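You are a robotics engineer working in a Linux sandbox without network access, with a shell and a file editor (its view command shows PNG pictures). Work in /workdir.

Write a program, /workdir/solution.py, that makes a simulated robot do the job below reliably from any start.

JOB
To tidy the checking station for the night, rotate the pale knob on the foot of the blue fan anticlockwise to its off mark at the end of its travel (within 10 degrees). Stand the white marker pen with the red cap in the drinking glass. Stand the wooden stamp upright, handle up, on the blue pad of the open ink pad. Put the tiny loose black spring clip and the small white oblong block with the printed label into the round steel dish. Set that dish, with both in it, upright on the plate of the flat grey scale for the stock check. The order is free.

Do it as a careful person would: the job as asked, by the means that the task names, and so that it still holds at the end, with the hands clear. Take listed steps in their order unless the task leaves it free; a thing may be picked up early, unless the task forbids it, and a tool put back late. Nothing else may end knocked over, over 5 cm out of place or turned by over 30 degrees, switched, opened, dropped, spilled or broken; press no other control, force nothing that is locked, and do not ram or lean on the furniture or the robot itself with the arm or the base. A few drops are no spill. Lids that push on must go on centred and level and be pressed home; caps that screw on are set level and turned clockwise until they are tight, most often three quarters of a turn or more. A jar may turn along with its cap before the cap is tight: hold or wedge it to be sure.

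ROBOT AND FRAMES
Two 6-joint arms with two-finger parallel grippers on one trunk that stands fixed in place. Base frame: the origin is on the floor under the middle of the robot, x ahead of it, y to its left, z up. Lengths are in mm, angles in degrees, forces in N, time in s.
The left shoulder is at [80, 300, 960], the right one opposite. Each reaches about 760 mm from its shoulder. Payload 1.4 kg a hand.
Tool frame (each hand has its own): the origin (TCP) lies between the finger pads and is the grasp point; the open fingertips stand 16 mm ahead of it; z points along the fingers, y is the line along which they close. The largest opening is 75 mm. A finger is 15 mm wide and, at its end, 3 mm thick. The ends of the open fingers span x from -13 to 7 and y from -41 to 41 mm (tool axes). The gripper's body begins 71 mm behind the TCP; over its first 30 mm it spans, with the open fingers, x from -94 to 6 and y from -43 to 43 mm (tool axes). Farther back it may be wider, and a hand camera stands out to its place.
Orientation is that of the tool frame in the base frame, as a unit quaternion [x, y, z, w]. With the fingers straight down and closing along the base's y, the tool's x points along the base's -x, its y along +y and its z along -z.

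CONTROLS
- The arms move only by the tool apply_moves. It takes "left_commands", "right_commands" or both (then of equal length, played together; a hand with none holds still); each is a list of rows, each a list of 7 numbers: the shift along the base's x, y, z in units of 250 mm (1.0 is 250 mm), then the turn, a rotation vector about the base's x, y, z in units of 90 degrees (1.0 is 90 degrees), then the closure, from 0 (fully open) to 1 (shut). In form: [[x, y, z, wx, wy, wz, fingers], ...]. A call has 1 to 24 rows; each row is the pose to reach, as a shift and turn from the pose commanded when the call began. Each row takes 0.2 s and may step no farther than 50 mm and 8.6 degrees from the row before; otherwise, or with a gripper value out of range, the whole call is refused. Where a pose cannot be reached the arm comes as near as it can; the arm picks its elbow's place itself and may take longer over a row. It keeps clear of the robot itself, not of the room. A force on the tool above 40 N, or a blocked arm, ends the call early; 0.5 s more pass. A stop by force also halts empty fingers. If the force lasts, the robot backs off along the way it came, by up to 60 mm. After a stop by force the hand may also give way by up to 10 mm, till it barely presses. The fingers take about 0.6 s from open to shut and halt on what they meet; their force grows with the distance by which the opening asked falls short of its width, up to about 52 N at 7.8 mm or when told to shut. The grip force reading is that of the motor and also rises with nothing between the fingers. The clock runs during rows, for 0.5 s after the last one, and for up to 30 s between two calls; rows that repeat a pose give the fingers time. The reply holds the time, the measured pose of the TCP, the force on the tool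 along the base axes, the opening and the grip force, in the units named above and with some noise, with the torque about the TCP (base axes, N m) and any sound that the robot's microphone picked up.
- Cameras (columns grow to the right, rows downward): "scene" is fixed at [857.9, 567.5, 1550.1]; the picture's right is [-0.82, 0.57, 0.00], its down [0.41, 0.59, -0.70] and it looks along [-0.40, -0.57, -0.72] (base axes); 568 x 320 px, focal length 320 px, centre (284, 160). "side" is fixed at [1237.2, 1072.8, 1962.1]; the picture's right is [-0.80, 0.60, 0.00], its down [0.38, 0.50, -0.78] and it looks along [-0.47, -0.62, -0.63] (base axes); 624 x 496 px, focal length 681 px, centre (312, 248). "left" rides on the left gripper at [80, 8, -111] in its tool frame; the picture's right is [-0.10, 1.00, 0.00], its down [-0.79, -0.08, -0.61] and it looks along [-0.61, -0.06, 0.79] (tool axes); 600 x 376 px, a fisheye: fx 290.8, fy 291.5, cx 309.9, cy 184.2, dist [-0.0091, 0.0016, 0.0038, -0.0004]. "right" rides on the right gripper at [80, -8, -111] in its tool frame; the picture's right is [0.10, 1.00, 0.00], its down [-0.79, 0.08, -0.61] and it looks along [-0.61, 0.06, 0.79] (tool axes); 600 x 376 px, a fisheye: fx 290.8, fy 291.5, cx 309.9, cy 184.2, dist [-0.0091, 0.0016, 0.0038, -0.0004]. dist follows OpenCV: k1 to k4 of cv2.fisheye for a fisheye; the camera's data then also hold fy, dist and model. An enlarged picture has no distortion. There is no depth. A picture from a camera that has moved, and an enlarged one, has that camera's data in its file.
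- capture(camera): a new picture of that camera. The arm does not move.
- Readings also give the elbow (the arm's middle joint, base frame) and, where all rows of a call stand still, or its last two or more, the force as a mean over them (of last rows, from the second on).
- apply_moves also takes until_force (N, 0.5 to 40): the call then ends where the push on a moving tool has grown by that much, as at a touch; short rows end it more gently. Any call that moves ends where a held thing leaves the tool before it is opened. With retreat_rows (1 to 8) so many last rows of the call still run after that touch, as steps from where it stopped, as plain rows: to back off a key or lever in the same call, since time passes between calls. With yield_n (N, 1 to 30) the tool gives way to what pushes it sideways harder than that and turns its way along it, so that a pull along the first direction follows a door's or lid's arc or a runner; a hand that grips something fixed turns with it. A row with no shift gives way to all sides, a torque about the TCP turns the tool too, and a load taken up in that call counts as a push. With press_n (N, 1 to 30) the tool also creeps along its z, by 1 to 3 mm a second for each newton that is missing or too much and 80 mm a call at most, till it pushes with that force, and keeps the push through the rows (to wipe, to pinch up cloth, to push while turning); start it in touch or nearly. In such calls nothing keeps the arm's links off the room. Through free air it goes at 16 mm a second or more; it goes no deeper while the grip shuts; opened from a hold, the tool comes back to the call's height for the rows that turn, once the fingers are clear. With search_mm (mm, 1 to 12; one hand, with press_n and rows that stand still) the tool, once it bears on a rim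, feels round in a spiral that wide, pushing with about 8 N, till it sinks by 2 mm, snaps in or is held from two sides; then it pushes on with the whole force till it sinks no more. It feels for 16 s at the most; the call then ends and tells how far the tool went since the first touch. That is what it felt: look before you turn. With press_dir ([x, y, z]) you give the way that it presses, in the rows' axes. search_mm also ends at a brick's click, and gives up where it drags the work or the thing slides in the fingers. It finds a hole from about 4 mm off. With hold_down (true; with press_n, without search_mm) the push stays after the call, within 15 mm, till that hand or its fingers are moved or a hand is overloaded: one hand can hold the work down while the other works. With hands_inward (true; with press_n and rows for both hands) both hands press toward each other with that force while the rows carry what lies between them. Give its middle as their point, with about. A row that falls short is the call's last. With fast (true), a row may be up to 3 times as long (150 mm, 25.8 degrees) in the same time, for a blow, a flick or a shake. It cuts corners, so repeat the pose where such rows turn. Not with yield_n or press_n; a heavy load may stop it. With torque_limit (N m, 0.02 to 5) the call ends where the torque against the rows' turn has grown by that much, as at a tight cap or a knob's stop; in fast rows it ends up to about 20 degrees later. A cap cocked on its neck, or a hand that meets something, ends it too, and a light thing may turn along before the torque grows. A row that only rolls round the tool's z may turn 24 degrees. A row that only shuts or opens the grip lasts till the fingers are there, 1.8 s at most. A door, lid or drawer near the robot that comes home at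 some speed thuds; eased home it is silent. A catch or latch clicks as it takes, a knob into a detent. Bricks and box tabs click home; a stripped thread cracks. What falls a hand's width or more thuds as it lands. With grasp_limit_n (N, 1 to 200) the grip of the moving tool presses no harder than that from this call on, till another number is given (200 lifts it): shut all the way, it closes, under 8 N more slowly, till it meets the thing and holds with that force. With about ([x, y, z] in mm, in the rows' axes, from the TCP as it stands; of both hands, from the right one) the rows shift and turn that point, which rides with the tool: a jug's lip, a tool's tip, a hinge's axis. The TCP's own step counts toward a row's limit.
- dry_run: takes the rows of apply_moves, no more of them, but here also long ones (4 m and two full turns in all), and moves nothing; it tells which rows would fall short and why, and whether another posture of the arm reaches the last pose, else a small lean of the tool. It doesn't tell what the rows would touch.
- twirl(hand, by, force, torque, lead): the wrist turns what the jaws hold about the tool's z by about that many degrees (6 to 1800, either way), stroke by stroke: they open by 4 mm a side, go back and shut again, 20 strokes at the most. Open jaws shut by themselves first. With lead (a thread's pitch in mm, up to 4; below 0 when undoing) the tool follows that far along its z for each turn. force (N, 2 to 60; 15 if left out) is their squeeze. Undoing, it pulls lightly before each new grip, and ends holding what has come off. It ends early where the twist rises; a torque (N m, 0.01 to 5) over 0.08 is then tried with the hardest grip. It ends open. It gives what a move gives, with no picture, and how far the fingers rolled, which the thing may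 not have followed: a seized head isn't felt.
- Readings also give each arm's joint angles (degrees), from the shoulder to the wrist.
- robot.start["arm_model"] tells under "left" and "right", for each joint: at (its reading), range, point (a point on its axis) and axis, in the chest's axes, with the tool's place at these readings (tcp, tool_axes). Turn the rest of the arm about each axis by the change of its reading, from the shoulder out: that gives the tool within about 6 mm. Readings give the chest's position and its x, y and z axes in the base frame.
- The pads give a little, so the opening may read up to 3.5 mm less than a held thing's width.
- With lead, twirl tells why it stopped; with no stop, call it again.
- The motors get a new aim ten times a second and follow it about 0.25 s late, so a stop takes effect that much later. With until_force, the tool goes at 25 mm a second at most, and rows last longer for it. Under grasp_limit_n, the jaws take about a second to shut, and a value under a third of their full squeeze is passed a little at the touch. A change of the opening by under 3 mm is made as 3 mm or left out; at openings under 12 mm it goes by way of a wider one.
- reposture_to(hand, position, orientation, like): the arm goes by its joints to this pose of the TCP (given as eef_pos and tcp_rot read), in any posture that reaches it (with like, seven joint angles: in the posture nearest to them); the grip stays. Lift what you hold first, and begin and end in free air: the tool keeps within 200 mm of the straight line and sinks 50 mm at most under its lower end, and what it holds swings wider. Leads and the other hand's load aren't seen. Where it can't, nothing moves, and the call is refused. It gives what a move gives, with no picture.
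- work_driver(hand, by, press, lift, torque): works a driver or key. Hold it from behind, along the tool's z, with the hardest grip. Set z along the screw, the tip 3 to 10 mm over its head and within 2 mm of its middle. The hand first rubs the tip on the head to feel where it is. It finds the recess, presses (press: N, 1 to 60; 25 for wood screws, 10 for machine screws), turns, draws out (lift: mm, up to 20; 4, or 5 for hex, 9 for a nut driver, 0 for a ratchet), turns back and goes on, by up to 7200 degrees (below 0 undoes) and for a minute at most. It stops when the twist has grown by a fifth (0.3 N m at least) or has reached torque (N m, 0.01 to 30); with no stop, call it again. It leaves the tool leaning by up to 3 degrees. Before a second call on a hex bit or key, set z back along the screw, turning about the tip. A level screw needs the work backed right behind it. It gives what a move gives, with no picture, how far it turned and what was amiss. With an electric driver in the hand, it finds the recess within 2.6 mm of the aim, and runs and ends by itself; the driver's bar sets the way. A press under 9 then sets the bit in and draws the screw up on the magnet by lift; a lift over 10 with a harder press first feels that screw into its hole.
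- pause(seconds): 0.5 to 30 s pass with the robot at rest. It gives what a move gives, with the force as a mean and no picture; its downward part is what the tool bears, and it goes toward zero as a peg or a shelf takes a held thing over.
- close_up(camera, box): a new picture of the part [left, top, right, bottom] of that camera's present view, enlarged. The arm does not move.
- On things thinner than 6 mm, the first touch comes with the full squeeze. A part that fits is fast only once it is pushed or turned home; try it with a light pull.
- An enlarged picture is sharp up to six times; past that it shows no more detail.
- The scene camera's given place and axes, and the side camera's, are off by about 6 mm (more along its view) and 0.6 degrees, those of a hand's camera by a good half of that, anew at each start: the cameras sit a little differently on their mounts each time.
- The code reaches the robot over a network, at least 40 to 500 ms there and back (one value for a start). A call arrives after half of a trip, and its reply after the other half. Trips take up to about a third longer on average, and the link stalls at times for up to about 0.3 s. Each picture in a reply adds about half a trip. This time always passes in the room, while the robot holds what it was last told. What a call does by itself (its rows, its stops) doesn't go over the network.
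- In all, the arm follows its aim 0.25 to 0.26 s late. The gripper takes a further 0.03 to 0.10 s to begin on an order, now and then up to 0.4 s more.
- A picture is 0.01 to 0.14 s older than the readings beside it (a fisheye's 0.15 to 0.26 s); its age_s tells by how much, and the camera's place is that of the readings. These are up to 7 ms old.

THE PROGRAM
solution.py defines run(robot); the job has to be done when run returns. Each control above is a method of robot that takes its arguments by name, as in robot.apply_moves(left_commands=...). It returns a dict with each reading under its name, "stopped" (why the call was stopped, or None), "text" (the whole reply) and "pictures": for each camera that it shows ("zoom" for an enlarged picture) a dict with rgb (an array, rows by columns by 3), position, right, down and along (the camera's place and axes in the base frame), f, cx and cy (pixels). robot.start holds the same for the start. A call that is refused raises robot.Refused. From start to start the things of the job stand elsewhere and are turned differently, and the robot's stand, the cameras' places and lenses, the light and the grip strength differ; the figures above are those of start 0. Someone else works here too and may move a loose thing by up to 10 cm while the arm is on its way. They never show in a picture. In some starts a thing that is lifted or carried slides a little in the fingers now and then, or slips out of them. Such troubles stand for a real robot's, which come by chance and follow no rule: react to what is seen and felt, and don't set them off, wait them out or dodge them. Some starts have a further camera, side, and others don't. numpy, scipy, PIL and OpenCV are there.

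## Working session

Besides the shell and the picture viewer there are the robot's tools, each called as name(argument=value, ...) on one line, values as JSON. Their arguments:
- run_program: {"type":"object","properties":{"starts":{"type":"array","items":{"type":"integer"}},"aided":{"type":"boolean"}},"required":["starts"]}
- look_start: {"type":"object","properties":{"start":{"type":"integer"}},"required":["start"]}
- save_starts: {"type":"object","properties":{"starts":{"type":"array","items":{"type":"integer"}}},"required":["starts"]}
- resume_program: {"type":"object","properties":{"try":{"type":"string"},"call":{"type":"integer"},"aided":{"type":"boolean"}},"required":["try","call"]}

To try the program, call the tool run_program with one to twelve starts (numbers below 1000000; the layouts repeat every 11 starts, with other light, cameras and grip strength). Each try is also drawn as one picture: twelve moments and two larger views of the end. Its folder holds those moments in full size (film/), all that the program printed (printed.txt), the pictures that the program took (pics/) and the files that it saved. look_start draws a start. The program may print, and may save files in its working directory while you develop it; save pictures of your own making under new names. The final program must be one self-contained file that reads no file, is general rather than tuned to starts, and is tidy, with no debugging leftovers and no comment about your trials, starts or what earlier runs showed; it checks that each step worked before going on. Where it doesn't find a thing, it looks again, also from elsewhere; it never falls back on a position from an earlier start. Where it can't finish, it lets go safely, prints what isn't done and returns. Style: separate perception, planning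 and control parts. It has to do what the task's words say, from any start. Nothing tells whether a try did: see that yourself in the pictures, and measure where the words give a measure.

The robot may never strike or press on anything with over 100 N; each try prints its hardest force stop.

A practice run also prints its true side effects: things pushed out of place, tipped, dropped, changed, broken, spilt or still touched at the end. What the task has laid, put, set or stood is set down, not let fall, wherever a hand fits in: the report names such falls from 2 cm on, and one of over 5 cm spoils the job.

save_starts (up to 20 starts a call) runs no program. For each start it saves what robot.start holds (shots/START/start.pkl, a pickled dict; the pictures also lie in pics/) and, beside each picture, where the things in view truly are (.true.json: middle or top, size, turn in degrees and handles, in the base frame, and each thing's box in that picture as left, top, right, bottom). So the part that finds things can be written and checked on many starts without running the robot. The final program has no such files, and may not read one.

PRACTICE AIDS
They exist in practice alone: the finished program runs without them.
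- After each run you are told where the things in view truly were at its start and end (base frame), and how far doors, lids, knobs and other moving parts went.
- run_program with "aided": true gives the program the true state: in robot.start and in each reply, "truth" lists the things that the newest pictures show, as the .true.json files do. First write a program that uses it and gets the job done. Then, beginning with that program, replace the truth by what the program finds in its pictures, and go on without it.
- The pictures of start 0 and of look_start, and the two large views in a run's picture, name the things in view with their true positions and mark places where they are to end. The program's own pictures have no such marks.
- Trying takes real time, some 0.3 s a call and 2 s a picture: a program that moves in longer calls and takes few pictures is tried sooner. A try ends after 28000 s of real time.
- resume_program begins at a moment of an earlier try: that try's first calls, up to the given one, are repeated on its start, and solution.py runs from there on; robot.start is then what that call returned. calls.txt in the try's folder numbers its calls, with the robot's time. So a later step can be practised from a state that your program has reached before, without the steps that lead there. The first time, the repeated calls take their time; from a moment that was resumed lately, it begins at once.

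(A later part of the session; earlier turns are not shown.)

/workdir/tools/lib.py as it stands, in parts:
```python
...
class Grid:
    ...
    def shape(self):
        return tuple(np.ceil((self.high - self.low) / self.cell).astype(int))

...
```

run_program(starts=[200,201,202,203,204,205,206,207,208,209,210,211])

```text
start 200: the program ran to its end; ended at 682 s after 421 calls; force stops 0; side effects: none; picture: runs/024_start200/film.png
truly, at the start (base frame, mm): desk fan speed dial middle [743.0, -177.0, 807.0], turned to 80.0 degrees (shut 0.0, open 120.0); marker pen middle [441.0, 243.0, 769.0], turned 105.0 degrees; tumbler middle [703.0, 211.0, 806.0], turned -75.0 degrees; rubber stamp middle [590.0, 257.0, 799.0], turned -87.0 degrees; ink pad top [476.0, 97.0, 774.0], turned -118.0 degrees; spare clip middle [652.0, -50.0, 767.0], turned -90.0 degrees; steel parts dish middle [430.0, -318.0, 781.0], turned -11.0 degrees; LED driver middle [563.0, -317.0, 771.0], turned 84.0 degrees; check scale pan top [503.0, -100.0, 778.0], turned -90.0 degrees; check scale tare button middle [399.0, -155.0, 779.0], slid to -0.0 (shut 0.0, open 2.0); check scale middle [485.0, -100.0, 769.0], turned -90.0 degrees; ink pad middle [508.0, 80.0, 768.0], turned -118.0 degrees; spring clip middle [683.0, 423.0, 783.0], turned to -0.0 degrees (shut 0.0, open 145.0); downlight housing middle [665.0, 500.0, 780.0], turned -77.0 degrees; housing's polybag middle [682.0, 488.0, 775.0]; spring clip middle [647.0, 577.0, 783.0], turned to -0.0 degrees (shut 0.0, open 145.0)
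truly, at the end (base frame, mm): desk fan speed dial middle [743.0, -177.0, 807.0], turned to 0.7 degrees (shut 0.0, open 120.0); marker pen middle [707.0, 208.0, 840.0], turned -80.0 degrees; tumbler middle [703.0, 211.0, 806.0], turned -75.0 degrees; crate stand middle [152.0, 1865.0, 305.0], turned -90.0 degrees; rubber stamp middle [477.0, 97.0, 813.0], turned -118.0 degrees; ink pad top [476.0, 97.0, 774.0], turned -118.0 degrees; spare clip middle [535.0, -122.0, 799.0], turned -41.0 degrees; steel parts dish middle [498.0, -100.0, 799.0], turned 19.0 degrees; LED driver middle [485.0, -102.0, 803.0], turned -121.0 degrees; check scale pan top [503.0, -100.0, 778.0], turned -90.0 degrees; check scale tare button middle [399.0, -155.0, 779.0], slid to -0.0 (shut 0.0, open 2.0)
truly, parts that move: desk fan speed dial turns from 0 (shut) to 120 (open) degrees: 80 at the start, 0 to 80 on the way, 0.7 at the end; check scale tare button slides from 0 (shut) to 2 (open) mm: -0 at the start, -0 to -0 on the way, -0 at the end; spring clip turns from 0 (shut) to 145 (open) degrees: -0 at the start, -0 to -0 on the way, -0 at the end; spring clip turns from 0 (shut) to 145 (open) degrees: -0 at the start, -0 to -0 on the way, -0 at the end; desk fan vanes turns from 0 (shut) to 180 (open) degrees: 25888.3 at the start, 25888.3 to 468028 on the way, 468028 at the end; clear key slides from 0 (shut) to 7 (open) mm: -0 at the start, -0 to -0 on the way, -0 at the end; count key slides from 0 (shut) to 7 (open) mm: -0 at the start, -0 to -0 on the way, -0 at the end; spring clip turns from 0 (shut) to 145 (open) degrees: -0 at the start, -0 to -0 on the way, -0 at the end

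start 201: the program ran to its end; ended at 760 s after 387 calls; force stops 0; side effects: none; picture: runs/024_start201/film.png
truly, at the start (base frame, mm): desk fan speed dial middle [693.0, -127.0, 807.0], turned to 80.0 degrees (shut 0.0, open 120.0); marker pen middle [326.0, 126.0, 769.0], turned -87.0 degrees; tumbler middle [596.0, 286.0, 806.0], turned -65.0 degrees; rubber stamp middle [473.0, 303.0, 799.0], turned -21.0 degrees; ink pad top [424.0, 136.0, 774.0], turned -72.0 degrees; spare clip middle [602.0, 0.0, 767.0], turned -90.0 degrees; steel parts dish middle [423.0, -282.0, 781.0], turned -89.0 degrees; LED driver middle [550.0, -230.0, 771.0], turned -90.0 degrees; check scale pan top [453.0, -50.0, 778.0], turned -90.0 degrees; ink pad middle [459.0, 147.0, 768.0], turned -72.0 degrees; check scale tare button middle [349.0, -105.0, 779.0], slid to -0.0 (shut 0.0, open 2.0); check scale middle [435.0, -50.0, 769.0], turned -90.0 degrees; spring clip middle [633.0, 473.0, 783.0], turned to -0.0 degrees (shut 0.0, open 145.0); downlight housing middle [615.0, 550.0, 780.0], turned -77.0 degrees; housing's polybag middle [632.0, 538.0, 775.0]; desk fan middle [733.0, -184.0, 959.0], turned -145.0 degrees
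truly, at the end (base frame, mm): desk fan speed dial middle [693.0, -127.0, 807.0], turned to 0.7 degrees (shut 0.0, open 120.0); marker pen middle [607.0, 287.0, 832.0], turned 0.0 degrees; tumbler middle [596.0, 286.0, 806.0], turned -65.0 degrees; rubber stamp middle [424.0, 135.0, 813.0], turned -71.0 degrees; ink pad top [424.0, 136.0, 774.0], turned -72.0 degrees; spare clip middle [430.0, -61.0, 799.0], turned -71.0 degrees; steel parts dish middle [450.0, -50.0, 799.0], turned -67.0 degrees; LED driver middle [444.0, -25.0, 803.0], turned 2.0 degrees; check scale pan top [453.0, -50.0, 778.0], turned -90.0 degrees; check scale tare button middle [349.0, -105.0, 779.0], slid to -0.0 (shut 0.0, open 2.0); ink pad middle [459.0, 147.0, 768.0], turned -72.0 degrees
truly, parts that move: desk fan speed dial turns from 0 (shut) to 120 (open) degrees: 80 at the start, -0 to 80 on the way, 0.7 at the end; check scale tare button slides from 0 (shut) to 2 (open) mm: -0 at the start, -0 to -0 on the way, -0 at the end; spring clip turns from 0 (shut) to 145 (open) degrees: -0 at the start, -0 to -0 on the way, -0 at the end; desk fan vanes turns from 0 (shut) to 180 (open) degrees: 25863.1 at the start, 25863.1 to 514748 on the way, 514748 at the end; clear key slides from 0 (shut) to 7 (open) mm: -0 at the start, -0 to -0 on the way, -0 at the end; count key slides from 0 (shut) to 7 (open) mm: -0 at the start, -0 to -0 on the way, -0 at the end; spring clip turns from 0 (shut) to 145 (open) degrees: -0 at the start, -0 to -0 on the way, -0 at the end; spring clip turns from 0 (shut) to 145 (open) degrees: -0 at the start, -0 to -0 on the way, -0 at the end

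start 202: the program ran to its end; ended at 691 s after 398 calls; force stops 0; side effects: none; picture: runs/024_start202/film.png
truly, at the start (base frame, mm): desk fan speed dial middle [743.0, -127.0, 807.0], turned to 80.0 degrees (shut 0.0, open 120.0); marker pen middle [380.0, 170.0, 769.0], turned -90.0 degrees; tumbler middle [690.0, 154.0, 806.0], turned -74.0 degrees; rubber stamp middle [622.0, 328.0, 799.0], turned -152.0 degrees; ink pad top [521.0, 163.0, 774.0], turned -20.0 degrees; spare clip middle [652.0, 0.0, 767.0], turned -90.0 degrees; steel parts dish middle [475.0, -278.0, 781.0], turned -99.0 degrees; LED driver middle [600.0, -230.0, 771.0], turned -90.0 degrees; check scale pan top [503.0, -50.0, 778.0], turned -90.0 degrees; ink pad middle [533.0, 197.0, 768.0], turned -20.0 degrees; check scale tare button middle [399.0, -105.0, 779.0], slid to -0.0 (shut 0.0, open 2.0); check scale middle [485.0, -50.0, 769.0], turned -90.0 degrees; spring clip middle [683.0, 473.0, 783.0], turned to -0.0 degrees (shut 0.0, open 145.0); downlight housing middle [665.0, 550.0, 780.0], turned -77.0 degrees; housing's polybag middle [682.0, 538.0, 775.0]; desk fan middle [783.0, -184.0, 959.0], turned -145.0 degrees
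truly, at the end (base frame, mm): desk fan speed dial middle [743.0, -127.0, 807.0], turned to 0.7 degrees (shut 0.0, open 120.0); marker pen middle [695.0, 153.0, 840.0], turned -52.0 degrees; tumbler middle [690.0, 154.0, 806.0], turned -74.0 degrees; crate stand middle [152.0, 1915.0, 305.0], turned -90.0 degrees; rubber stamp middle [522.0, 163.0, 813.0], turned 159.0 degrees; ink pad top [521.0, 163.0, 774.0], turned -20.0 degrees; spare clip middle [494.0, -29.0, 799.0], turned -90.0 degrees; steel parts dish middle [503.0, -48.0, 799.0], turned -75.0 degrees; LED driver middle [483.0, -57.0, 803.0], turned 144.0 degrees; check scale pan top [503.0, -50.0, 778.0], turned -90.0 degrees; check scale tare button middle [399.0, -105.0, 779.0], slid to -0.0 (shut 0.0, open 2.0)
truly, parts that move: desk fan speed dial turns from 0 (shut) to 120 (open) degrees: 80 at the start, -0 to 80 on the way, 0.7 at the end; check scale tare button slides from 0 (shut) to 2 (open) mm: -0 at the start, -0 to -0 on the way, -0 at the end; spring clip turns from 0 (shut) to 145 (open) degrees: -0 at the start, -0 to -0 on the way, -0 at the end; desk fan vanes turns from 0 (shut) to 180 (open) degrees: 25509.2 at the start, 25509.2 to 481788 on the way, 481788 at the end; clear key slides from 0 (shut) to 7 (open) mm: -0 at the start, -0 to -0 on the way, -0 at the end; spring clip turns from 0 (shut) to 145 (open) degrees: -0 at the start, -0 to -0 on the way, -0 at the end; spring clip turns from 0 (shut) to 145 (open) degrees: -0 at the start, -0 to -0 on the way, -0 at the end; count key slides from 0 (shut) to 7 (open) mm: -0 at the start, -0 to -0 on the way, -0 at the end

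start 203: the program ran to its end; ended at 635 s after 346 calls; force stops 0; side effects: none; picture: runs/024_start203/film.png
truly, at the start (base frame, mm): desk fan speed dial middle [743.0, -127.0, 807.0], turned to 80.0 degrees (shut 0.0, open 120.0); marker pen middle [426.0, 263.0, 769.0], turned -143.0 degrees; tumbler middle [672.0, 127.0, 806.0], turned 114.0 degrees; rubber stamp middle [439.0, 363.0, 799.0], turned -65.0 degrees; ink pad top [443.0, 116.0, 774.0], turned -76.0 degrees; spare clip middle [652.0, 0.0, 767.0], turned -90.0 degrees; steel parts dish middle [470.0, -282.0, 781.0], turned 75.0 degrees; LED driver middle [600.0, -230.0, 771.0], turned -90.0 degrees; check scale pan top [503.0, -50.0, 778.0], turned -90.0 degrees; check scale tare button middle [399.0, -105.0, 779.0], slid to -0.0 (shut 0.0, open 2.0); ink pad middle [478.0, 125.0, 768.0], turned -76.0 degrees; check scale middle [485.0, -50.0, 769.0], turned -90.0 degrees; spring clip middle [683.0, 473.0, 783.0], turned to -0.0 degrees (shut 0.0, open 145.0); downlight housing middle [665.0, 550.0, 780.0], turned -77.0 degrees; housing's polybag middle [682.0, 538.0, 775.0]; desk fan middle [783.0, -184.0, 959.0], turned -145.0 degrees
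truly, at the end (base frame, mm): desk fan speed dial middle [743.0, -127.0, 807.0], turned to 0.7 degrees (shut 0.0, open 120.0); marker pen middle [677.0, 126.0, 840.0], turned -16.0 degrees; tumbler middle [672.0, 127.0, 806.0], turned 114.0 degrees; crate stand middle [152.0, 1915.0, 305.0], turned -90.0 degrees; rubber stamp middle [443.0, 116.0, 813.0], turned -78.0 degrees; ink pad top [443.0, 116.0, 774.0], turned -76.0 degrees; spare clip middle [510.0, -33.0, 799.0], turned -66.0 degrees; steel parts dish middle [502.0, -49.0, 799.0], turned 103.0 degrees; LED driver middle [490.0, -72.0, 803.0], turned 138.0 degrees; check scale pan top [503.0, -50.0, 778.0], turned -90.0 degrees; check scale tare button middle [399.0, -105.0, 779.0], slid to -0.0 (shut 0.0, open 2.0); ink pad middle [478.0, 125.0, 768.0], turned -76.0 degrees
truly, parts that move: desk fan speed dial turns from 0 (shut) to 120 (open) degrees: 80 at the start, -0 to 80 on the way, 0.7 at the end; check scale tare button slides from 0 (shut) to 2 (open) mm: -0 at the start, -0 to -0 on the way, -0 at the end; spring clip turns from 0 (shut) to 145 (open) degrees: -0 at the start, -0 to -0 on the way, -0 at the end; desk fan vanes turns from 0 (shut) to 180 (open) degrees: 26419.2 at the start, 26419.2 to 360672 on the way, 360672 at the end; clear key slides from 0 (shut) to 7 (open) mm: -0 at the start, -0 to -0 on the way, -0 at the end; spring clip turns from 0 (shut) to 145 (open) degrees: -0 at the start, -0 to -0 on the way, -0 at the end; spring clip turns from 0 (shut) to 145 (open) degrees: -0 at the start, -0 to -0 on the way, -0 at the end; count key slides from 0 (shut) to 7 (open) mm: -0 at the start, -0 to -0 on the way, -0 at the end

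start 204: the program ran to its end; ended at 712 s after 376 calls; force stops 0; side effects: none; picture: runs/024_start204/film.png
truly, at the start (base frame, mm): desk fan speed dial middle [693.0, -277.0, 807.0], turned to 80.0 degrees (shut 0.0, open 120.0); marker pen middle [330.0, 20.0, 769.0], turned -90.0 degrees; tumbler middle [620.0, 123.0, 806.0], turned 99.0 degrees; rubber stamp middle [328.0, 184.0, 799.0], turned -111.0 degrees; ink pad top [431.0, 54.0, 774.0], turned -89.0 degrees; spare clip middle [602.0, -150.0, 767.0], turned -90.0 degrees; steel parts dish middle [376.0, -414.0, 781.0], turned -113.0 degrees; LED driver middle [527.0, -369.0, 771.0], turned -94.0 degrees; check scale pan top [453.0, -200.0, 778.0], turned -90.0 degrees; check scale tare button middle [349.0, -255.0, 779.0], slid to -0.0 (shut 0.0, open 2.0); check scale middle [435.0, -200.0, 769.0], turned -90.0 degrees; spring clip middle [633.0, 323.0, 783.0], turned to -0.0 degrees (shut 0.0, open 145.0); downlight housing middle [615.0, 400.0, 780.0], turned -77.0 degrees; housing's polybag middle [632.0, 388.0, 775.0]; ink pad middle [467.0, 55.0, 768.0], turned -89.0 degrees; clear key middle [676.0, -179.0, 818.0], slid to -0.0 (shut 0.0, open 7.0)
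truly, at the end (base frame, mm): desk fan speed dial middle [693.0, -277.0, 807.0], turned to 0.7 degrees (shut 0.0, open 120.0); marker pen middle [622.0, 120.0, 840.0], turned -113.0 degrees; tumbler middle [620.0, 123.0, 806.0], turned 99.0 degrees; rubber stamp middle [430.0, 54.0, 813.0], turned -94.0 degrees; ink pad top [431.0, 54.0, 774.0], turned -89.0 degrees; spare clip middle [436.0, -162.0, 799.0], turned 17.0 degrees; steel parts dish middle [454.0, -201.0, 799.0], turned -86.0 degrees; LED driver middle [455.0, -214.0, 803.0], turned 42.0 degrees; check scale pan top [453.0, -200.0, 778.0], turned -90.0 degrees; check scale tare button middle [349.0, -255.0, 779.0], slid to -0.0 (shut 0.0, open 2.0); check scale middle [435.0, -200.0, 769.0], turned -90.0 degrees; downlight housing middle [615.0, 400.0, 780.0], turned -77.0 degrees
truly, parts that move: desk fan speed dial turns from 0 (shut) to 120 (open) degrees: 80 at the start, 0 to 80 on the way, 0.7 at the end; check scale tare button slides from 0 (shut) to 2 (open) mm: -0 at the start, -0 to -0 on the way, -0 at the end; spring clip turns from 0 (shut) to 145 (open) degrees: -0 at the start, -0 to -0 on the way, -0 at the end; clear key slides from 0 (shut) to 7 (open) mm: -0 at the start, -0 to -0 on the way, -0 at the end; count key slides from 0 (shut) to 7 (open) mm: -0 at the start, -0 to -0 on the way, -0 at the end; desk fan vanes turns from 0 (shut) to 180 (open) degrees: 26747.8 at the start, 26747.8 to 373779 on the way, 373779 at the end; spring clip turns from 0 (shut) to 145 (open) degrees: -0 at the start, -0 to -0 on the way, -0 at the end; spring clip turns from 0 (shut) to 145 (open) degrees: -0 at the start, -0 to -0 on the way, -0 at the end

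start 205: the program ran to its end; ended at 653 s after 334 calls; force stops 0; side effects: none; picture: runs/024_start205/film.png
truly, at the start (base frame, mm): desk fan speed dial middle [693.0, -77.0, 807.0], turned to 80.0 degrees (shut 0.0, open 120.0); marker pen middle [331.0, 203.0, 769.0], turned 90.0 degrees; tumbler middle [657.0, 307.0, 806.0], turned 109.0 degrees; rubber stamp middle [430.0, 383.0, 799.0], turned 63.0 degrees; ink pad top [482.0, 243.0, 774.0], turned 135.0 degrees; spare clip middle [602.0, 50.0, 767.0], turned -90.0 degrees; steel parts dish middle [426.0, -201.0, 781.0], turned -163.0 degrees; LED driver middle [550.0, -180.0, 771.0], turned -90.0 degrees; check scale pan top [453.0, 0.0, 778.0], turned -90.0 degrees; ink pad middle [456.0, 217.0, 768.0], turned 135.0 degrees; check scale tare button middle [349.0, -55.0, 779.0], slid to -0.0 (shut 0.0, open 2.0); check scale middle [435.0, 0.0, 769.0], turned -90.0 degrees; spring clip middle [633.0, 523.0, 783.0], turned to -0.0 degrees (shut 0.0, open 145.0); desk fan middle [733.0, -134.0, 959.0], turned -145.0 degrees; count key middle [676.0, 55.0, 818.0], slid to -0.0 (shut 0.0, open 7.0); downlight housing middle [615.0, 600.0, 780.0], turned -77.0 degrees
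truly, at the end (base frame, mm): desk fan speed dial middle [693.0, -77.0, 807.0], turned to 0.6 degrees (shut 0.0, open 120.0); marker pen middle [666.0, 307.0, 840.0], turned 26.0 degrees; tumbler middle [657.0, 307.0, 806.0], turned 109.0 degrees; crate stand middle [102.0, 1965.0, 305.0], turned -90.0 degrees; rubber stamp middle [480.0, 242.0, 813.0], turned -46.0 degrees; ink pad top [482.0, 243.0, 774.0], turned 135.0 degrees; spare clip middle [478.0, 28.0, 799.0], turned -74.0 degrees; steel parts dish middle [452.0, -1.0, 799.0], turned -143.0 degrees; LED driver middle [442.0, -11.0, 803.0], turned 160.0 degrees; check scale pan top [453.0, 0.0, 778.0], turned -90.0 degrees; ink pad middle [456.0, 217.0, 768.0], turned 135.0 degrees
truly, parts that move: desk fan speed dial turns from 0 (shut) to 120 (open) degrees: 80 at the start, -0 to 80 on the way, 0.6 at the end; check scale tare button slides from 0 (shut) to 2 (open) mm: -0 at the start, -0 to -0 on the way, -0 at the end; spring clip turns from 0 (shut) to 145 (open) degrees: -0 at the start, -0 to -0 on the way, -0 at the end; count key slides from 0 (shut) to 7 (open) mm: -0 at the start, -0 to -0 on the way, -0 at the end; desk fan vanes turns from 0 (shut) to 180 (open) degrees: 26444.5 at the start, 26444.5 to 359563 on the way, 359563 at the end; clear key slides from 0 (shut) to 7 (open) mm: -0 at the start, -0 to -0 on the way, -0 at the end; spring clip turns from 0 (shut) to 145 (open) degrees: -0 at the start, -0 to -0 on the way, -0 at the end; spring clip turns from 0 (shut) to 145 (open) degrees: -0 at the start, -0 to -0 on the way, -0 at the end

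start 206: the program ran to its end; ended at 654 s after 345 calls; force stops 0; side effects: none; picture: runs/024_start206/film.png
truly, at the start (base frame, mm): desk fan speed dial middle [693.0, -127.0, 807.0], turned to 80.0 degrees (shut 0.0, open 120.0); marker pen middle [344.0, 185.0, 769.0], turned -89.0 degrees; tumbler middle [649.0, 173.0, 806.0], turned 131.0 degrees; rubber stamp middle [404.0, 238.0, 799.0], turned -71.0 degrees; ink pad top [512.0, 267.0, 774.0], turned -172.0 degrees; spare clip middle [602.0, 0.0, 767.0], turned -90.0 degrees; steel parts dish middle [416.0, -281.0, 781.0], turned -178.0 degrees; LED driver middle [550.0, -230.0, 771.0], turned -90.0 degrees; check scale pan top [453.0, -50.0, 778.0], turned -90.0 degrees; ink pad middle [517.0, 231.0, 768.0], turned -172.0 degrees; check scale tare button middle [349.0, -105.0, 779.0], slid to -0.0 (shut 0.0, open 2.0); check scale middle [435.0, -50.0, 769.0], turned -90.0 degrees; spring clip middle [633.0, 473.0, 783.0], turned to -0.0 degrees (shut 0.0, open 145.0); downlight housing middle [615.0, 550.0, 780.0], turned -77.0 degrees; desk fan middle [733.0, -184.0, 959.0], turned -145.0 degrees; housing's polybag middle [632.0, 538.0, 775.0]
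truly, at the end (base frame, mm): desk fan speed dial middle [693.0, -127.0, 807.0], turned to 0.6 degrees (shut 0.0, open 120.0); marker pen middle [656.0, 170.0, 840.0], turned 3.0 degrees; tumbler middle [649.0, 173.0, 806.0], turned 131.0 degrees; rubber stamp middle [512.0, 263.0, 813.0], turned 6.0 degrees; ink pad top [512.0, 267.0, 774.0], turned -173.0 degrees; spare clip middle [414.0, -48.0, 799.0], turned 97.0 degrees; steel parts dish middle [452.0, -54.0, 799.0], turned -150.0 degrees; LED driver middle [478.0, -55.0, 803.0], turned 80.0 degrees; check scale pan top [453.0, -50.0, 778.0], turned -90.0 degrees; check scale tare button middle [349.0, -105.0, 779.0], slid to -0.0 (shut 0.0, open 2.0); ink pad middle [517.0, 231.0, 768.0], turned -173.0 degrees
truly, parts that move: desk fan speed dial turns from 0 (shut) to 120 (open) degrees: 80 at the start, -0 to 80 on the way, 0.6 at the end; check scale tare button slides from 0 (shut) to 2 (open) mm: -0 at the start, -0 to -0 on the way, -0 at the end; spring clip turns from 0 (shut) to 145 (open) degrees: -0 at the start, -0 to -0 on the way, -0 at the end; desk fan vanes turns from 0 (shut) to 180 (open) degrees: 26090.6 at the start, 26090.6 to 360269 on the way, 360269 at the end; clear key slides from 0 (shut) to 7 (open) mm: -0 at the start, -0 to -0 on the way, -0 at the end; count key slides from 0 (shut) to 7 (open) mm: -0 at the start, -0 to -0 on the way, -0 at the end; spring clip turns from 0 (shut) to 145 (open) degrees: -0 at the start, -0 to -0 on the way, -0 at the end; spring clip turns from 0 (shut) to 145 (open) degrees: -0 at the start, -0 to -0 on the way, -0 at the end

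start 207: the program ran to its end; ended at 656 s after 382 calls; force stops 0; side effects: none; picture: runs/024_start207/film.png
truly, at the start (base frame, mm): desk fan speed dial middle [743.0, -127.0, 807.0], turned to 80.0 degrees (shut 0.0, open 120.0); marker pen middle [403.0, 222.0, 769.0], turned 176.0 degrees; tumbler middle [706.0, 227.0, 806.0], turned -94.0 degrees; rubber stamp middle [528.0, 265.0, 799.0], turned 54.0 degrees; ink pad top [464.0, 130.0, 774.0], turned -90.0 degrees; spare clip middle [652.0, 0.0, 767.0], turned -90.0 degrees; steel parts dish middle [463.0, -280.0, 781.0], turned -74.0 degrees; LED driver middle [600.0, -230.0, 771.0], turned -90.0 degrees; check scale pan top [503.0, -50.0, 778.0], turned -90.0 degrees; check scale tare button middle [399.0, -105.0, 779.0], slid to -0.0 (shut 0.0, open 2.0); ink pad middle [500.0, 130.0, 768.0], turned -90.0 degrees; check scale middle [485.0, -50.0, 769.0], turned -90.0 degrees; spring clip middle [683.0, 473.0, 783.0], turned to -0.0 degrees (shut 0.0, open 145.0); downlight housing middle [665.0, 550.0, 780.0], turned -77.0 degrees; housing's polybag middle [682.0, 538.0, 775.0]; desk fan middle [783.0, -184.0, 959.0], turned -145.0 degrees
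truly, at the end (base frame, mm): desk fan speed dial middle [743.0, -127.0, 807.0], turned to 0.6 degrees (shut 0.0, open 120.0); marker pen middle [718.0, 231.0, 832.0], turned -175.0 degrees; tumbler middle [706.0, 227.0, 806.0], turned -93.0 degrees; crate stand middle [152.0, 1915.0, 305.0], turned -90.0 degrees; rubber stamp middle [462.0, 132.0, 813.0], turned 90.0 degrees; ink pad top [464.0, 130.0, 774.0], turned -90.0 degrees; spare clip middle [511.0, -33.0, 799.0], turned -74.0 degrees; steel parts dish middle [503.0, -49.0, 799.0], turned -52.0 degrees; LED driver middle [491.0, -72.0, 803.0], turned 139.0 degrees; check scale pan top [503.0, -50.0, 778.0], turned -90.0 degrees; check scale tare button middle [399.0, -105.0, 779.0], slid to -0.0 (shut 0.0, open 2.0); ink pad middle [500.0, 130.0, 768.0], turned -90.0 degrees
truly, parts that move: desk fan speed dial turns from 0 (shut) to 120 (open) degrees: 80 at the start, -0 to 80 on the way, 0.6 at the end; check scale tare button slides from 0 (shut) to 2 (open) mm: -0 at the start, -0 to -0 on the way, -0 at the end; spring clip turns from 0 (shut) to 145 (open) degrees: -0 at the start, -0 to -0 on the way, -0 at the end; desk fan vanes turns from 0 (shut) to 180 (open) degrees: 26014.7 at the start, 26014.7 to 355382 on the way, 355382 at the end; clear key slides from 0 (shut) to 7 (open) mm: -0 at the start, -0 to -0 on the way, -0 at the end; spring clip turns from 0 (shut) to 145 (open) degrees: -0 at the start, -0 to -0 on the way, -0 at the end; spring clip turns from 0 (shut) to 145 (open) degrees: -0 at the start, -0 to -0 on the way, -0 at the end; count key slides from 0 (shut) to 7 (open) mm: -0 at the start, -0 to -0 on the way, -0 at the end

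start 208: the program ran to its end; ended at 744 s after 411 calls; force stops 0; side effects: none; picture: runs/024_start208/film.png
truly, at the start (base frame, mm): desk fan speed dial middle [693.0, -77.0, 807.0], turned to 80.0 degrees (shut 0.0, open 120.0); marker pen middle [329.0, 178.0, 769.0], turned -106.0 degrees; tumbler middle [647.0, 281.0, 806.0], turned 79.0 degrees; rubber stamp middle [553.0, 313.0, 799.0], turned -29.0 degrees; ink pad top [493.0, 160.0, 774.0], turned 82.0 degrees; spare clip middle [602.0, 50.0, 767.0], turned -90.0 degrees; steel parts dish middle [381.0, -210.0, 781.0], turned 50.0 degrees; LED driver middle [550.0, -180.0, 771.0], turned -90.0 degrees; check scale pan top [453.0, 0.0, 778.0], turned -90.0 degrees; ink pad middle [457.0, 165.0, 768.0], turned 82.0 degrees; check scale tare button middle [349.0, -55.0, 779.0], slid to -0.0 (shut 0.0, open 2.0); check scale middle [435.0, 0.0, 769.0], turned -90.0 degrees; spring clip middle [633.0, 523.0, 783.0], turned to -0.0 degrees (shut 0.0, open 145.0); desk fan middle [733.0, -134.0, 959.0], turned -145.0 degrees; count key middle [676.0, 55.0, 818.0], slid to -0.0 (shut 0.0, open 7.0); downlight housing middle [615.0, 600.0, 780.0], turned -77.0 degrees
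truly, at the end (base frame, mm): desk fan speed dial middle [693.0, -77.0, 807.0], turned to 0.7 degrees (shut 0.0, open 120.0); marker pen middle [652.0, 280.0, 840.0], turned 170.0 degrees; tumbler middle [647.0, 281.0, 806.0], turned 79.0 degrees; crate stand middle [102.0, 1965.0, 305.0], turned -90.0 degrees; rubber stamp middle [488.0, 162.0, 813.0], turned -100.0 degrees; ink pad top [493.0, 160.0, 774.0], turned 82.0 degrees; spare clip middle [489.0, 6.0, 799.0], turned -78.0 degrees; steel parts dish middle [452.0, -1.0, 799.0], turned 65.0 degrees; LED driver middle [424.0, -2.0, 803.0], turned -82.0 degrees; check scale pan top [453.0, 0.0, 778.0], turned -90.0 degrees; ink pad middle [457.0, 165.0, 768.0], turned 82.0 degrees; check scale tare button middle [349.0, -55.0, 779.0], slid to -0.0 (shut 0.0, open 2.0)
truly, parts that move: desk fan speed dial turns from 0 (shut) to 120 (open) degrees: 80 at the start, -0 to 80 on the way, 0.7 at the end; check scale tare button slides from 0 (shut) to 2 (open) mm: -0 at the start, -0 to -0 on the way, -0 at the end; spring clip turns from 0 (shut) to 145 (open) degrees: -0 at the start, -0 to -0 on the way, -0 at the end; count key slides from 0 (shut) to 7 (open) mm: -0 at the start, -0 to -0 on the way, -0 at the end; desk fan vanes turns from 0 (shut) to 180 (open) degrees: 26115.8 at the start, 26115.8 to 487785 on the way, 487785 at the end; clear key slides from 0 (shut) to 7 (open) mm: -0 at the start, -0 to -0 on the way, -0 at the end; spring clip turns from 0 (shut) to 145 (open) degrees: -0 at the start, -0 to -0 on the way, -0 at the end; spring clip turns from 0 (shut) to 145 (open) degrees: -0 at the start, -0 to -0 on the way, -0 at the end

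start 209: the program ran to its end; ended at 698 s after 358 calls; force stops 0; side effects: none; picture: runs/024_start209/film.png
truly, at the start (base frame, mm): desk fan speed dial middle [743.0, -77.0, 807.0], turned to 80.0 degrees (shut 0.0, open 120.0); marker pen middle [411.0, 337.0, 769.0], turned -64.0 degrees; tumbler middle [580.0, 290.0, 806.0], turned -95.0 degrees; rubber stamp middle [568.0, 406.0, 799.0], turned -4.0 degrees; ink pad top [464.0, 180.0, 774.0], turned -90.0 degrees; spare clip middle [652.0, 50.0, 767.0], turned -90.0 degrees; steel parts dish middle [439.0, -225.0, 781.0], turned -134.0 degrees; LED driver middle [600.0, -180.0, 771.0], turned -90.0 degrees; check scale pan top [503.0, 0.0, 778.0], turned -90.0 degrees; ink pad middle [500.0, 180.0, 768.0], turned -90.0 degrees; check scale tare button middle [399.0, -55.0, 779.0], slid to -0.0 (shut 0.0, open 2.0); check scale middle [485.0, 0.0, 769.0], turned -90.0 degrees; spring clip middle [683.0, 523.0, 783.0], turned to -0.0 degrees (shut 0.0, open 145.0); count key middle [726.0, 55.0, 818.0], slid to -0.0 (shut 0.0, open 7.0); downlight housing middle [665.0, 600.0, 780.0], turned -77.0 degrees; desk fan middle [783.0, -134.0, 959.0], turned -145.0 degrees
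truly, at the end (base frame, mm): desk fan speed dial middle [743.0, -77.0, 807.0], turned to 0.7 degrees (shut 0.0, open 120.0); marker pen middle [584.0, 290.0, 840.0], turned -50.0 degrees; tumbler middle [580.0, 290.0, 806.0], turned -95.0 degrees; rubber stamp middle [465.0, 179.0, 813.0], turned -91.0 degrees; ink pad top [464.0, 180.0, 774.0], turned -90.0 degrees; spare clip middle [527.0, 28.0, 799.0], turned -62.0 degrees; steel parts dish middle [503.0, -3.0, 799.0], turned -103.0 degrees; LED driver middle [496.0, -11.0, 803.0], turned -179.0 degrees; check scale pan top [503.0, 0.0, 778.0], turned -90.0 degrees; ink pad middle [500.0, 180.0, 768.0], turned -90.0 degrees
truly, parts that move: desk fan speed dial turns from 0 (shut) to 120 (open) degrees: 80 at the start, -0 to 80 on the way, 0.7 at the end; check scale tare button slides from 0 (shut) to 2 (open) mm: -0 at the start, -0 to -0 on the way, -0 at the end; spring clip turns from 0 (shut) to 145 (open) degrees: -0 at the start, -0 to -0 on the way, -0 at the end; count key slides from 0 (shut) to 7 (open) mm: -0 at the start, -0 to -0 on the way, -0 at the end; desk fan vanes turns from 0 (shut) to 180 (open) degrees: 25332.2 at the start, 25332.2 to 376801 on the way, 376801 at the end; spring clip turns from 0 (shut) to 145 (open) degrees: -0 at the start, -0 to -0 on the way, -0 at the end; spring clip turns from 0 (shut) to 145 (open) degrees: -0 at the start, -0 to -0 on the way, -0 at the end; clear key slides from 0 (shut) to 7 (open) mm: -0 at the start, -0 to -0 on the way, -0 at the end

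start 210: the program ran to its end; ended at 944 s after 488 calls; force stops 0; side effects: none; picture: runs/024_start210/film.png
truly, at the start (base frame, mm): desk fan speed dial middle [743.0, -127.0, 807.0], turned to 80.0 degrees (shut 0.0, open 120.0); marker pen middle [410.0, 225.0, 769.0], turned -171.0 degrees; tumbler middle [702.0, 205.0, 806.0], turned -127.0 degrees; rubber stamp middle [528.0, 242.0, 799.0], turned -83.0 degrees; ink pad top [481.0, 113.0, 774.0], turned -88.0 degrees; spare clip middle [652.0, 0.0, 767.0], turned -90.0 degrees; steel parts dish middle [428.0, -282.0, 781.0], turned 170.0 degrees; LED driver middle [572.0, -198.0, 771.0], turned 103.0 degrees; check scale pan top [503.0, -50.0, 778.0], turned -90.0 degrees; check scale tare button middle [399.0, -105.0, 779.0], slid to -0.0 (shut 0.0, open 2.0); ink pad middle [517.0, 114.0, 768.0], turned -88.0 degrees; check scale middle [485.0, -50.0, 769.0], turned -90.0 degrees; spring clip middle [683.0, 473.0, 783.0], turned to -0.0 degrees (shut 0.0, open 145.0); downlight housing middle [665.0, 550.0, 780.0], turned -77.0 degrees; housing's polybag middle [682.0, 538.0, 775.0]; desk fan middle [783.0, -184.0, 959.0], turned -145.0 degrees
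truly, at the end (base frame, mm): desk fan speed dial middle [743.0, -127.0, 807.0], turned to 0.3 degrees (shut 0.0, open 120.0); marker pen middle [678.0, 206.0, 838.0], turned -2.0 degrees; tumbler middle [702.0, 205.0, 806.0], turned -127.0 degrees; rubber stamp middle [482.0, 109.0, 813.0], turned -88.0 degrees; ink pad top [481.0, 113.0, 774.0], turned -88.0 degrees; spare clip middle [491.0, -53.0, 799.0], turned -92.0 degrees; steel parts dish middle [502.0, -51.0, 799.0], turned -166.0 degrees; LED driver middle [516.0, -28.0, 803.0], turned 142.0 degrees; check scale pan top [503.0, -50.0, 778.0], turned -90.0 degrees; check scale tare button middle [399.0, -105.0, 779.0], slid to -0.0 (shut 0.0, open 2.0)
truly, parts that move: desk fan speed dial turns from 0 (shut) to 120 (open) degrees: 80 at the start, 0 to 80 on the way, 0.3 at the end; check scale tare button slides from 0 (shut) to 2 (open) mm: -0 at the start, -0 to -0 on the way, -0 at the end; spring clip turns from 0 (shut) to 145 (open) degrees: -0 at the start, -0 to -0 on the way, -0 at the end; desk fan vanes turns from 0 (shut) to 180 (open) degrees: 25686.1 at the start, 25686.1 to 527854 on the way, 527854 at the end; clear key slides from 0 (shut) to 7 (open) mm: -0 at the start, -0 to -0 on the way, -0 at the end; spring clip turns from 0 (shut) to 145 (open) degrees: -0 at the start, -0 to -0 on the way, -0 at the end; spring clip turns from 0 (shut) to 145 (open) degrees: -0 at the start, -0 to -0 on the way, -0 at the end; count key slides from 0 (shut) to 7 (open) mm: -0 at the start, -0 to -0 on the way, -0 at the end

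start 211: the program ran to its end; ended at 709 s after 400 calls; force stops 0; side effects: none; picture: runs/024_start211/film.png
truly, at the start (base frame, mm): desk fan speed dial middle [743.0, -177.0, 807.0], turned to 80.0 degrees (shut 0.0, open 120.0); marker pen middle [441.0, 243.0, 769.0], turned 105.0 degrees; tumbler middle [703.0, 211.0, 806.0], turned -75.0 degrees; rubber stamp middle [590.0, 257.0, 799.0], turned -87.0 degrees; ink pad top [476.0, 97.0, 774.0], turned -118.0 degrees; spare clip middle [652.0, -50.0, 767.0], turned -90.0 degrees; steel parts dish middle [430.0, -318.0, 781.0], turned -11.0 degrees; LED driver middle [563.0, -317.0, 771.0], turned 84.0 degrees; check scale pan top [503.0, -100.0, 778.0], turned -90.0 degrees; check scale tare button middle [399.0, -155.0, 779.0], slid to -0.0 (shut 0.0, open 2.0); check scale middle [485.0, -100.0, 769.0], turned -90.0 degrees; ink pad middle [508.0, 80.0, 768.0], turned -118.0 degrees; spring clip middle [683.0, 423.0, 783.0], turned to -0.0 degrees (shut 0.0, open 145.0); downlight housing middle [665.0, 500.0, 780.0], turned -77.0 degrees; housing's polybag middle [682.0, 488.0, 775.0]; spring clip middle [647.0, 577.0, 783.0], turned to -0.0 degrees (shut 0.0, open 145.0)
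truly, at the end (base frame, mm): desk fan speed dial middle [743.0, -177.0, 807.0], turned to 0.7 degrees (shut 0.0, open 120.0); marker pen middle [691.0, 209.0, 832.0], turned 173.0 degrees; tumbler middle [704.0, 211.0, 806.0], turned -75.0 degrees; rubber stamp middle [474.0, 100.0, 813.0], turned -134.0 degrees; ink pad top [476.0, 97.0, 774.0], turned -118.0 degrees; spare clip middle [534.0, -122.0, 799.0], turned -50.0 degrees; steel parts dish middle [499.0, -100.0, 799.0], turned 13.0 degrees; LED driver middle [490.0, -90.0, 803.0], turned 40.0 degrees; check scale pan top [503.0, -100.0, 778.0], turned -90.0 degrees; check scale tare button middle [399.0, -155.0, 779.0], slid to -0.0 (shut 0.0, open 2.0)
truly, parts that move: desk fan speed dial turns from 0 (shut) to 120 (open) degrees: 80 at the start, -0 to 80 on the way, 0.7 at the end; check scale tare button slides from 0 (shut) to 2 (open) mm: -0 at the start, -0 to -0 on the way, -0 at the end; spring clip turns from 0 (shut) to 145 (open) degrees: -0 at the start, -0 to -0 on the way, -0 at the end; spring clip turns from 0 (shut) to 145 (open) degrees: -0 at the start, -0 to -0 on the way, -0 at the end; desk fan vanes turns from 0 (shut) to 180 (open) degrees: 25989.5 at the start, 25989.5 to 365815 on the way, 365815 at the end; clear key slides from 0 (shut) to 7 (open) mm: -0 at the start, -0 to -0 on the way, -0 at the end; count key slides from 0 (shut) to 7 (open) mm: -0 at the start, -0 to -0 on the way, -0 at the end; spring clip turns from 0 (shut) to 145 (open) degrees: -0 at the start, -0 to -0 on the way, -0 at the end
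```

```bash
cd /workdir; ls runs/024_start200 runs/024_start200/film; cat runs/024_start*/printed.txt | head; python -c "
import cv2; print(cv2.imread('runs/024_start200/film.png').shape)"
```

```text
runs/024_start200:
calls.txt
film
film.png
pics
printed.txt
solution.py

runs/024_start200/film:
00_0s.png
01_27s.png
02_83s.png
03_112s.png
04_142s.png
05_179s.png
06_241s.png
07_303s.png
08_377s.png
09_471s.png
10_580s.png
11_682s.png
(1000, 1280, 3)
```

View /workdir/runs/024_start210/film.png

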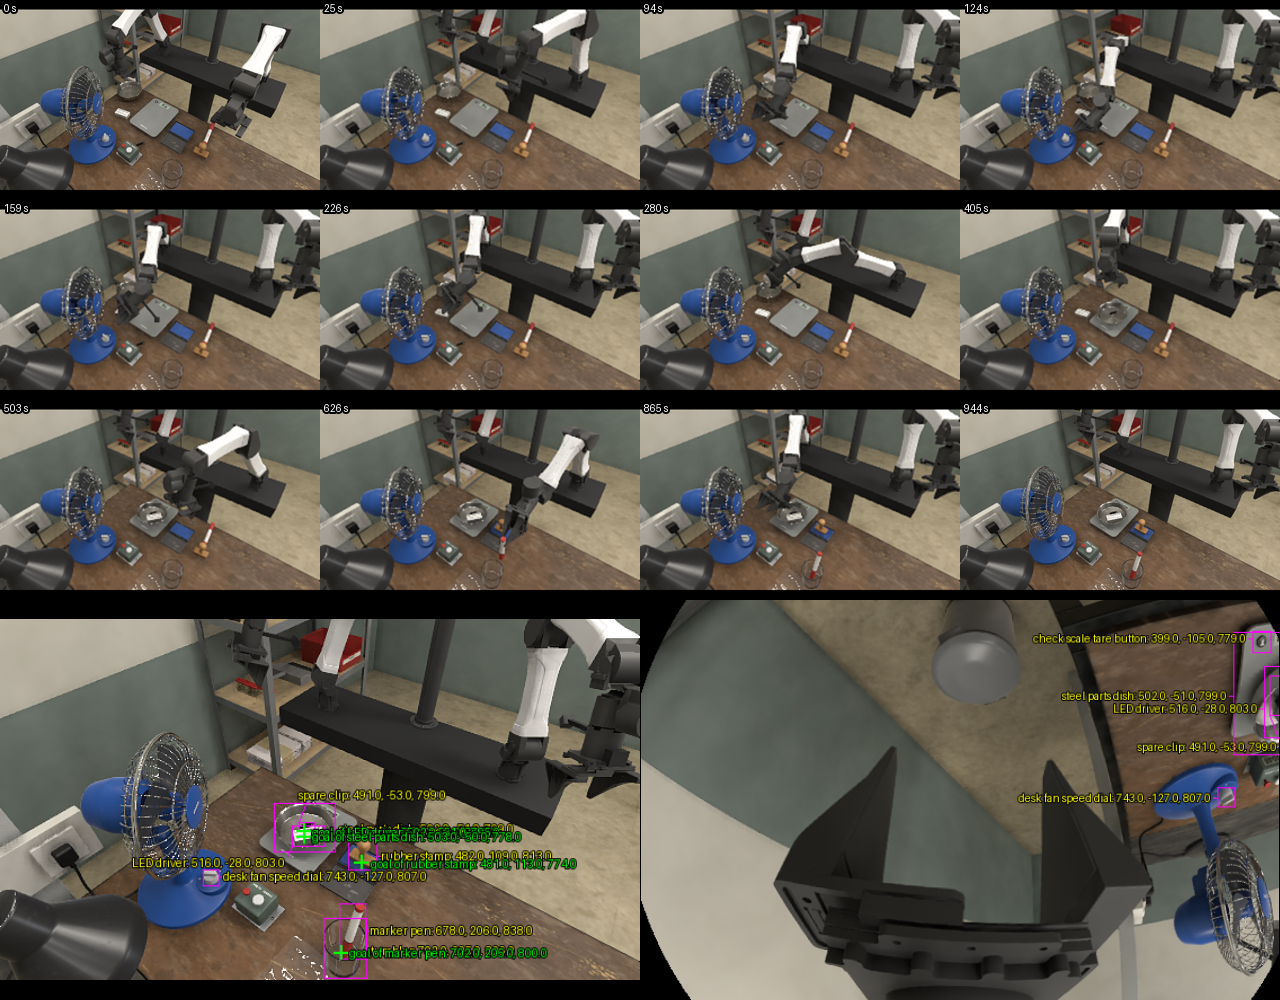

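```bash
cd /workdir; python - <<'E'
import cv2,glob,numpy as np
ims=[]
for s in range(200,212):
    f=sorted(glob.glob(f'runs/024_start{s}/film/*.png'))[-1]; im=cv2.imread(f); h,w=im.shape[:2]
    im=im[int(h*.36):,int(w*.18):int(w*.78)]; im=cv2.resize(im,(480,int(480*im.shape[0]/im.shape[1])),interpolation=cv2.INTER_CUBIC)
    cv2.putText(im,str(s),(4,16),0,.55,(0,255,255),1); ims.append(im)
cv2.imwrite('v/m.png',np.vstack([np.hstack(ims[i:i+3]) for i in range(0,12,3)]))
E
```

```text
(no output)
```

View /workdir/v/m.png

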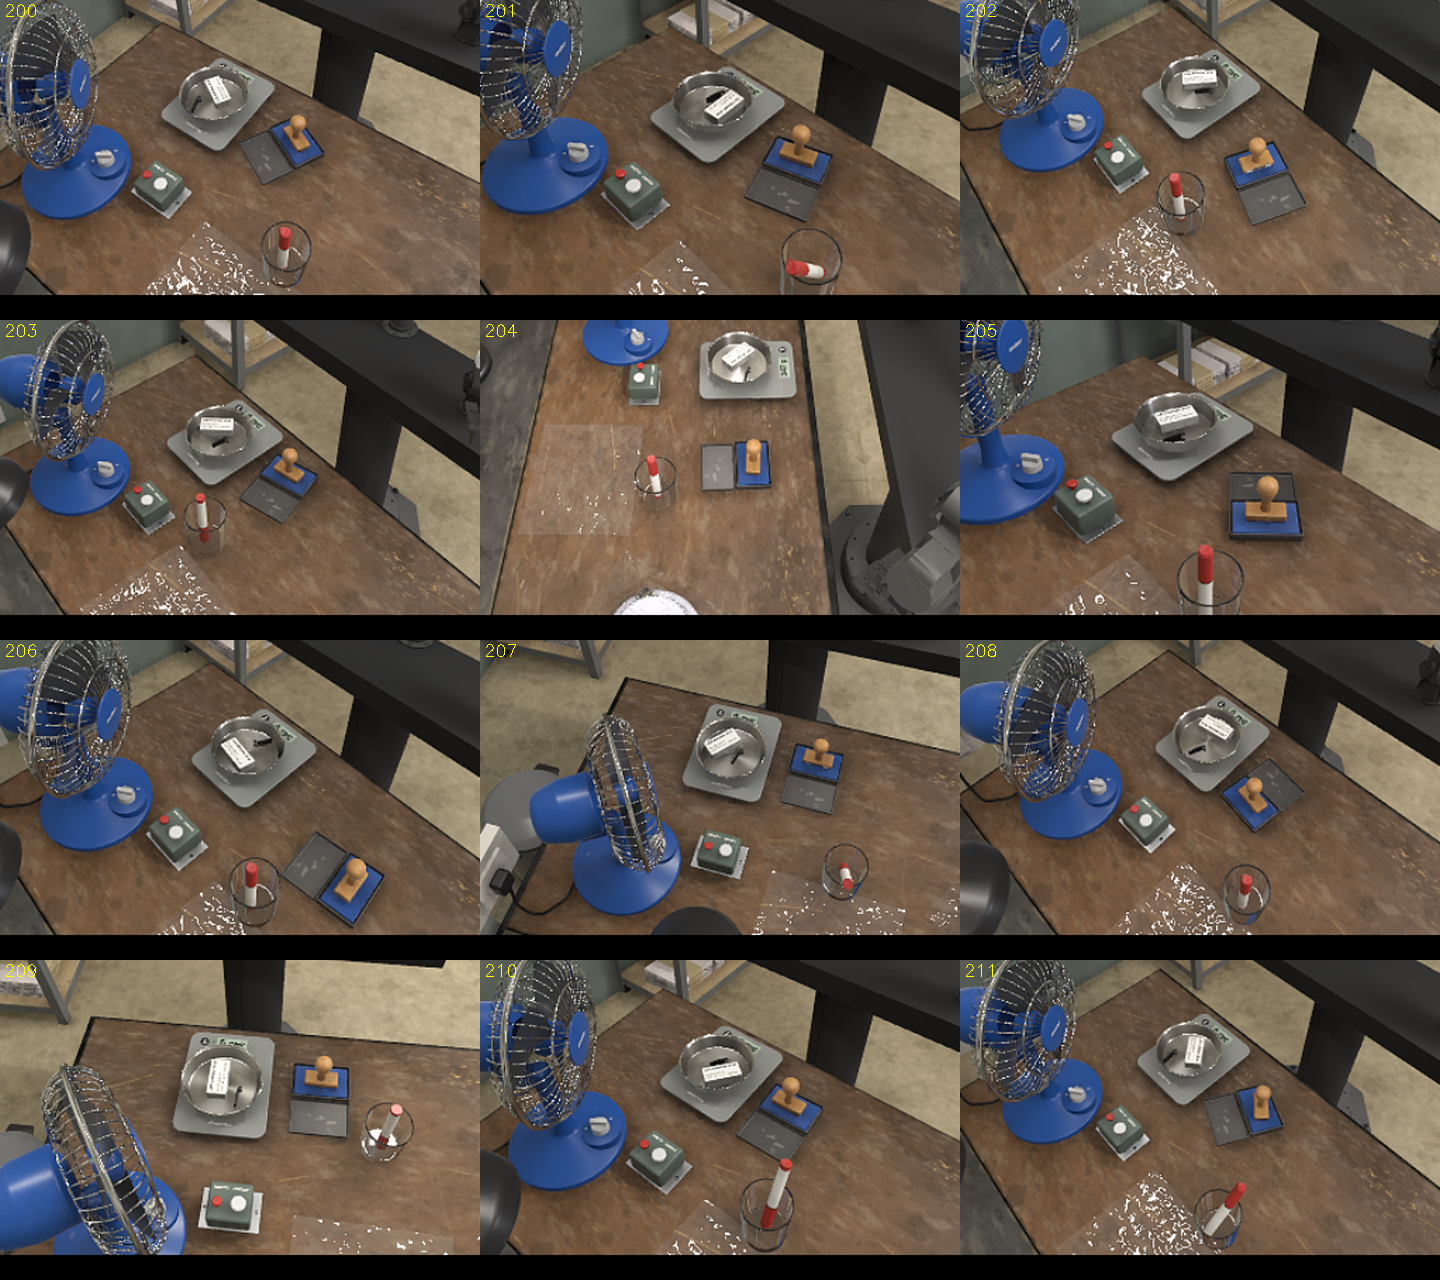

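```bash
cd /workdir; head -5 runs/024_start210/calls.txt; for s in $(seq 200 211); do echo -n "$s: "; awk '{print $NF}' runs/024_start$s/calls.txt | sort | uniq -c | tr '\n' ' '; echo; done; ls runs/024_start210/pics | wc -l; ls runs/024_start210/film; cat runs/024_start210/pics/100_*.json 2>/dev/null | head -30; df -h /workdir | tail -1
```

```text
1 2.9 s apply_moves
2 5.8 s apply_moves
3 9.0 s apply_moves
4 9.2 s capture
5 12.3 s apply_moves
200:     241 apply_moves      82 capture      83 close_up      15 pause 
201:     240 apply_moves      68 capture      79 close_up 
202:     245 apply_moves      70 capture      83 close_up 
203:     203 apply_moves      66 capture      77 close_up 
204:     220 apply_moves      72 capture      84 close_up 
205:     193 apply_moves      65 capture      76 close_up 
206:     202 apply_moves      66 capture      76 close_up       1 pause 
207:     203 apply_moves      80 capture      75 close_up      24 pause 
208:     242 apply_moves      77 capture      80 close_up      12 pause 
209:     202 apply_moves      71 capture      76 close_up       9 pause 
210:     304 apply_moves      86 capture      97 close_up       1 pause 
211:     219 apply_moves      82 capture      90 close_up       9 pause 
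374
00_0s.png
01_25s.png
02_94s.png
03_124s.png
04_159s.png
05_226s.png
06_280s.png
07_405s.png
08_503s.png
09_626s.png
10_865s.png
11_944s.png
{"position": [575.4, 33.6, 901.3], "right": [0.5698, 0.3088, 0.7616], "down": [-0.5993, -0.478, 0.6421], "along": [0.5623, -0.8223, -0.0873], "f": 1170.3, "cx": 313.6, "cy": 701.0, "age_s": 0.232}/dev/vda        252G   12G   70G  15% /
```

```bash
cd /workdir; grep -E "capture" runs/024_start210/calls.txt | awk '{printf "%s:%s ",$1,$2}'; echo; ls runs/024_start210/pics/*.png | xargs -n1 basename | sort -n | tr '\n' ' ' | cut -c1-200; python - <<'E'
import cv2,glob,os,numpy as np
calls=[l.split() for l in open('runs/024_start210/calls.txt') if l.split()[-1] in('capture','close_up')]
fs=[f for f in sorted(glob.glob('runs/024_start210/pics/*.png'),key=lambda f:int(os.path.basename(f).split('_')[0])) if '/000_' not in f]
print(len(calls),len(fs))
ims=[]
for c,f in zip(calls,fs):
    if c[-1]=='capture' and 570<float(c[1])<850:
        im=cv2.resize(cv2.imread(f),(330,207),interpolation=cv2.INTER_AREA); cv2.putText(im,c[0]+' '+c[1],(4,16),0,.5,(0,255,255),1); ims.append(im)
while len(ims)%5: ims.append(ims[0]*0)
cv2.imwrite('v/m.png',np.vstack([np.hstack(ims[i:i+5]) for i in range(0,len(ims),5)]))
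E
```

```text
4:9.2 6:12.5 8:15.8 10:19.9 12:25.2 15:32.7 17:36.0 19:39.3 21:43.4 23:48.7 36:94.3 40:102.2 44:112.6 77:152.6 81:160.5 85:171.2 119:212.9 123:220.8 129:237.3 132:241.9 135:248.5 142:256.7 152:274.5 167:301.4 172:325.8 175:330.0 178:345.9 181:349.8 186:357.4 191:364.3 194:366.2 208:386.9 211:391.8 214:403.7 217:408.2 222:428.0 225:432.0 234:444.9 240:458.0 243:460.4 257:484.5 261:500.8 264:505.2 267:511.5 271:527.1 276:533.7 283:545.0 288:553.0 291:556.0 305:578.6 308:584.7 311:591.2 314:596.2 317:603.9 320:608.4 325:617.3 331:628.5 334:631.6 350:662.1 354:671.5 358:681.1 362:690.6 368:707.1 374:720.4 380:738.2 414:780.9 420:794.9 423:800.5 426:807.3 429:812.0 432:817.1 437:829.7 440:836.1 443:841.0 447:850.8 453:867.5 458:879.2 461:885.0 464:891.8 467:896.9 470:901.8 474:913.5 477:920.1 480:925.1 482:926.7 486:936.4 
000_left.png 000_right.png 000_scene.png 000_side.png 005_left.png 008_left.png 010_left.png 013_left.png 016_left.png 020_right.png 022_right.png 025_right.png 027_right.png 030_right.png 032_zoom.pn
183 183
```

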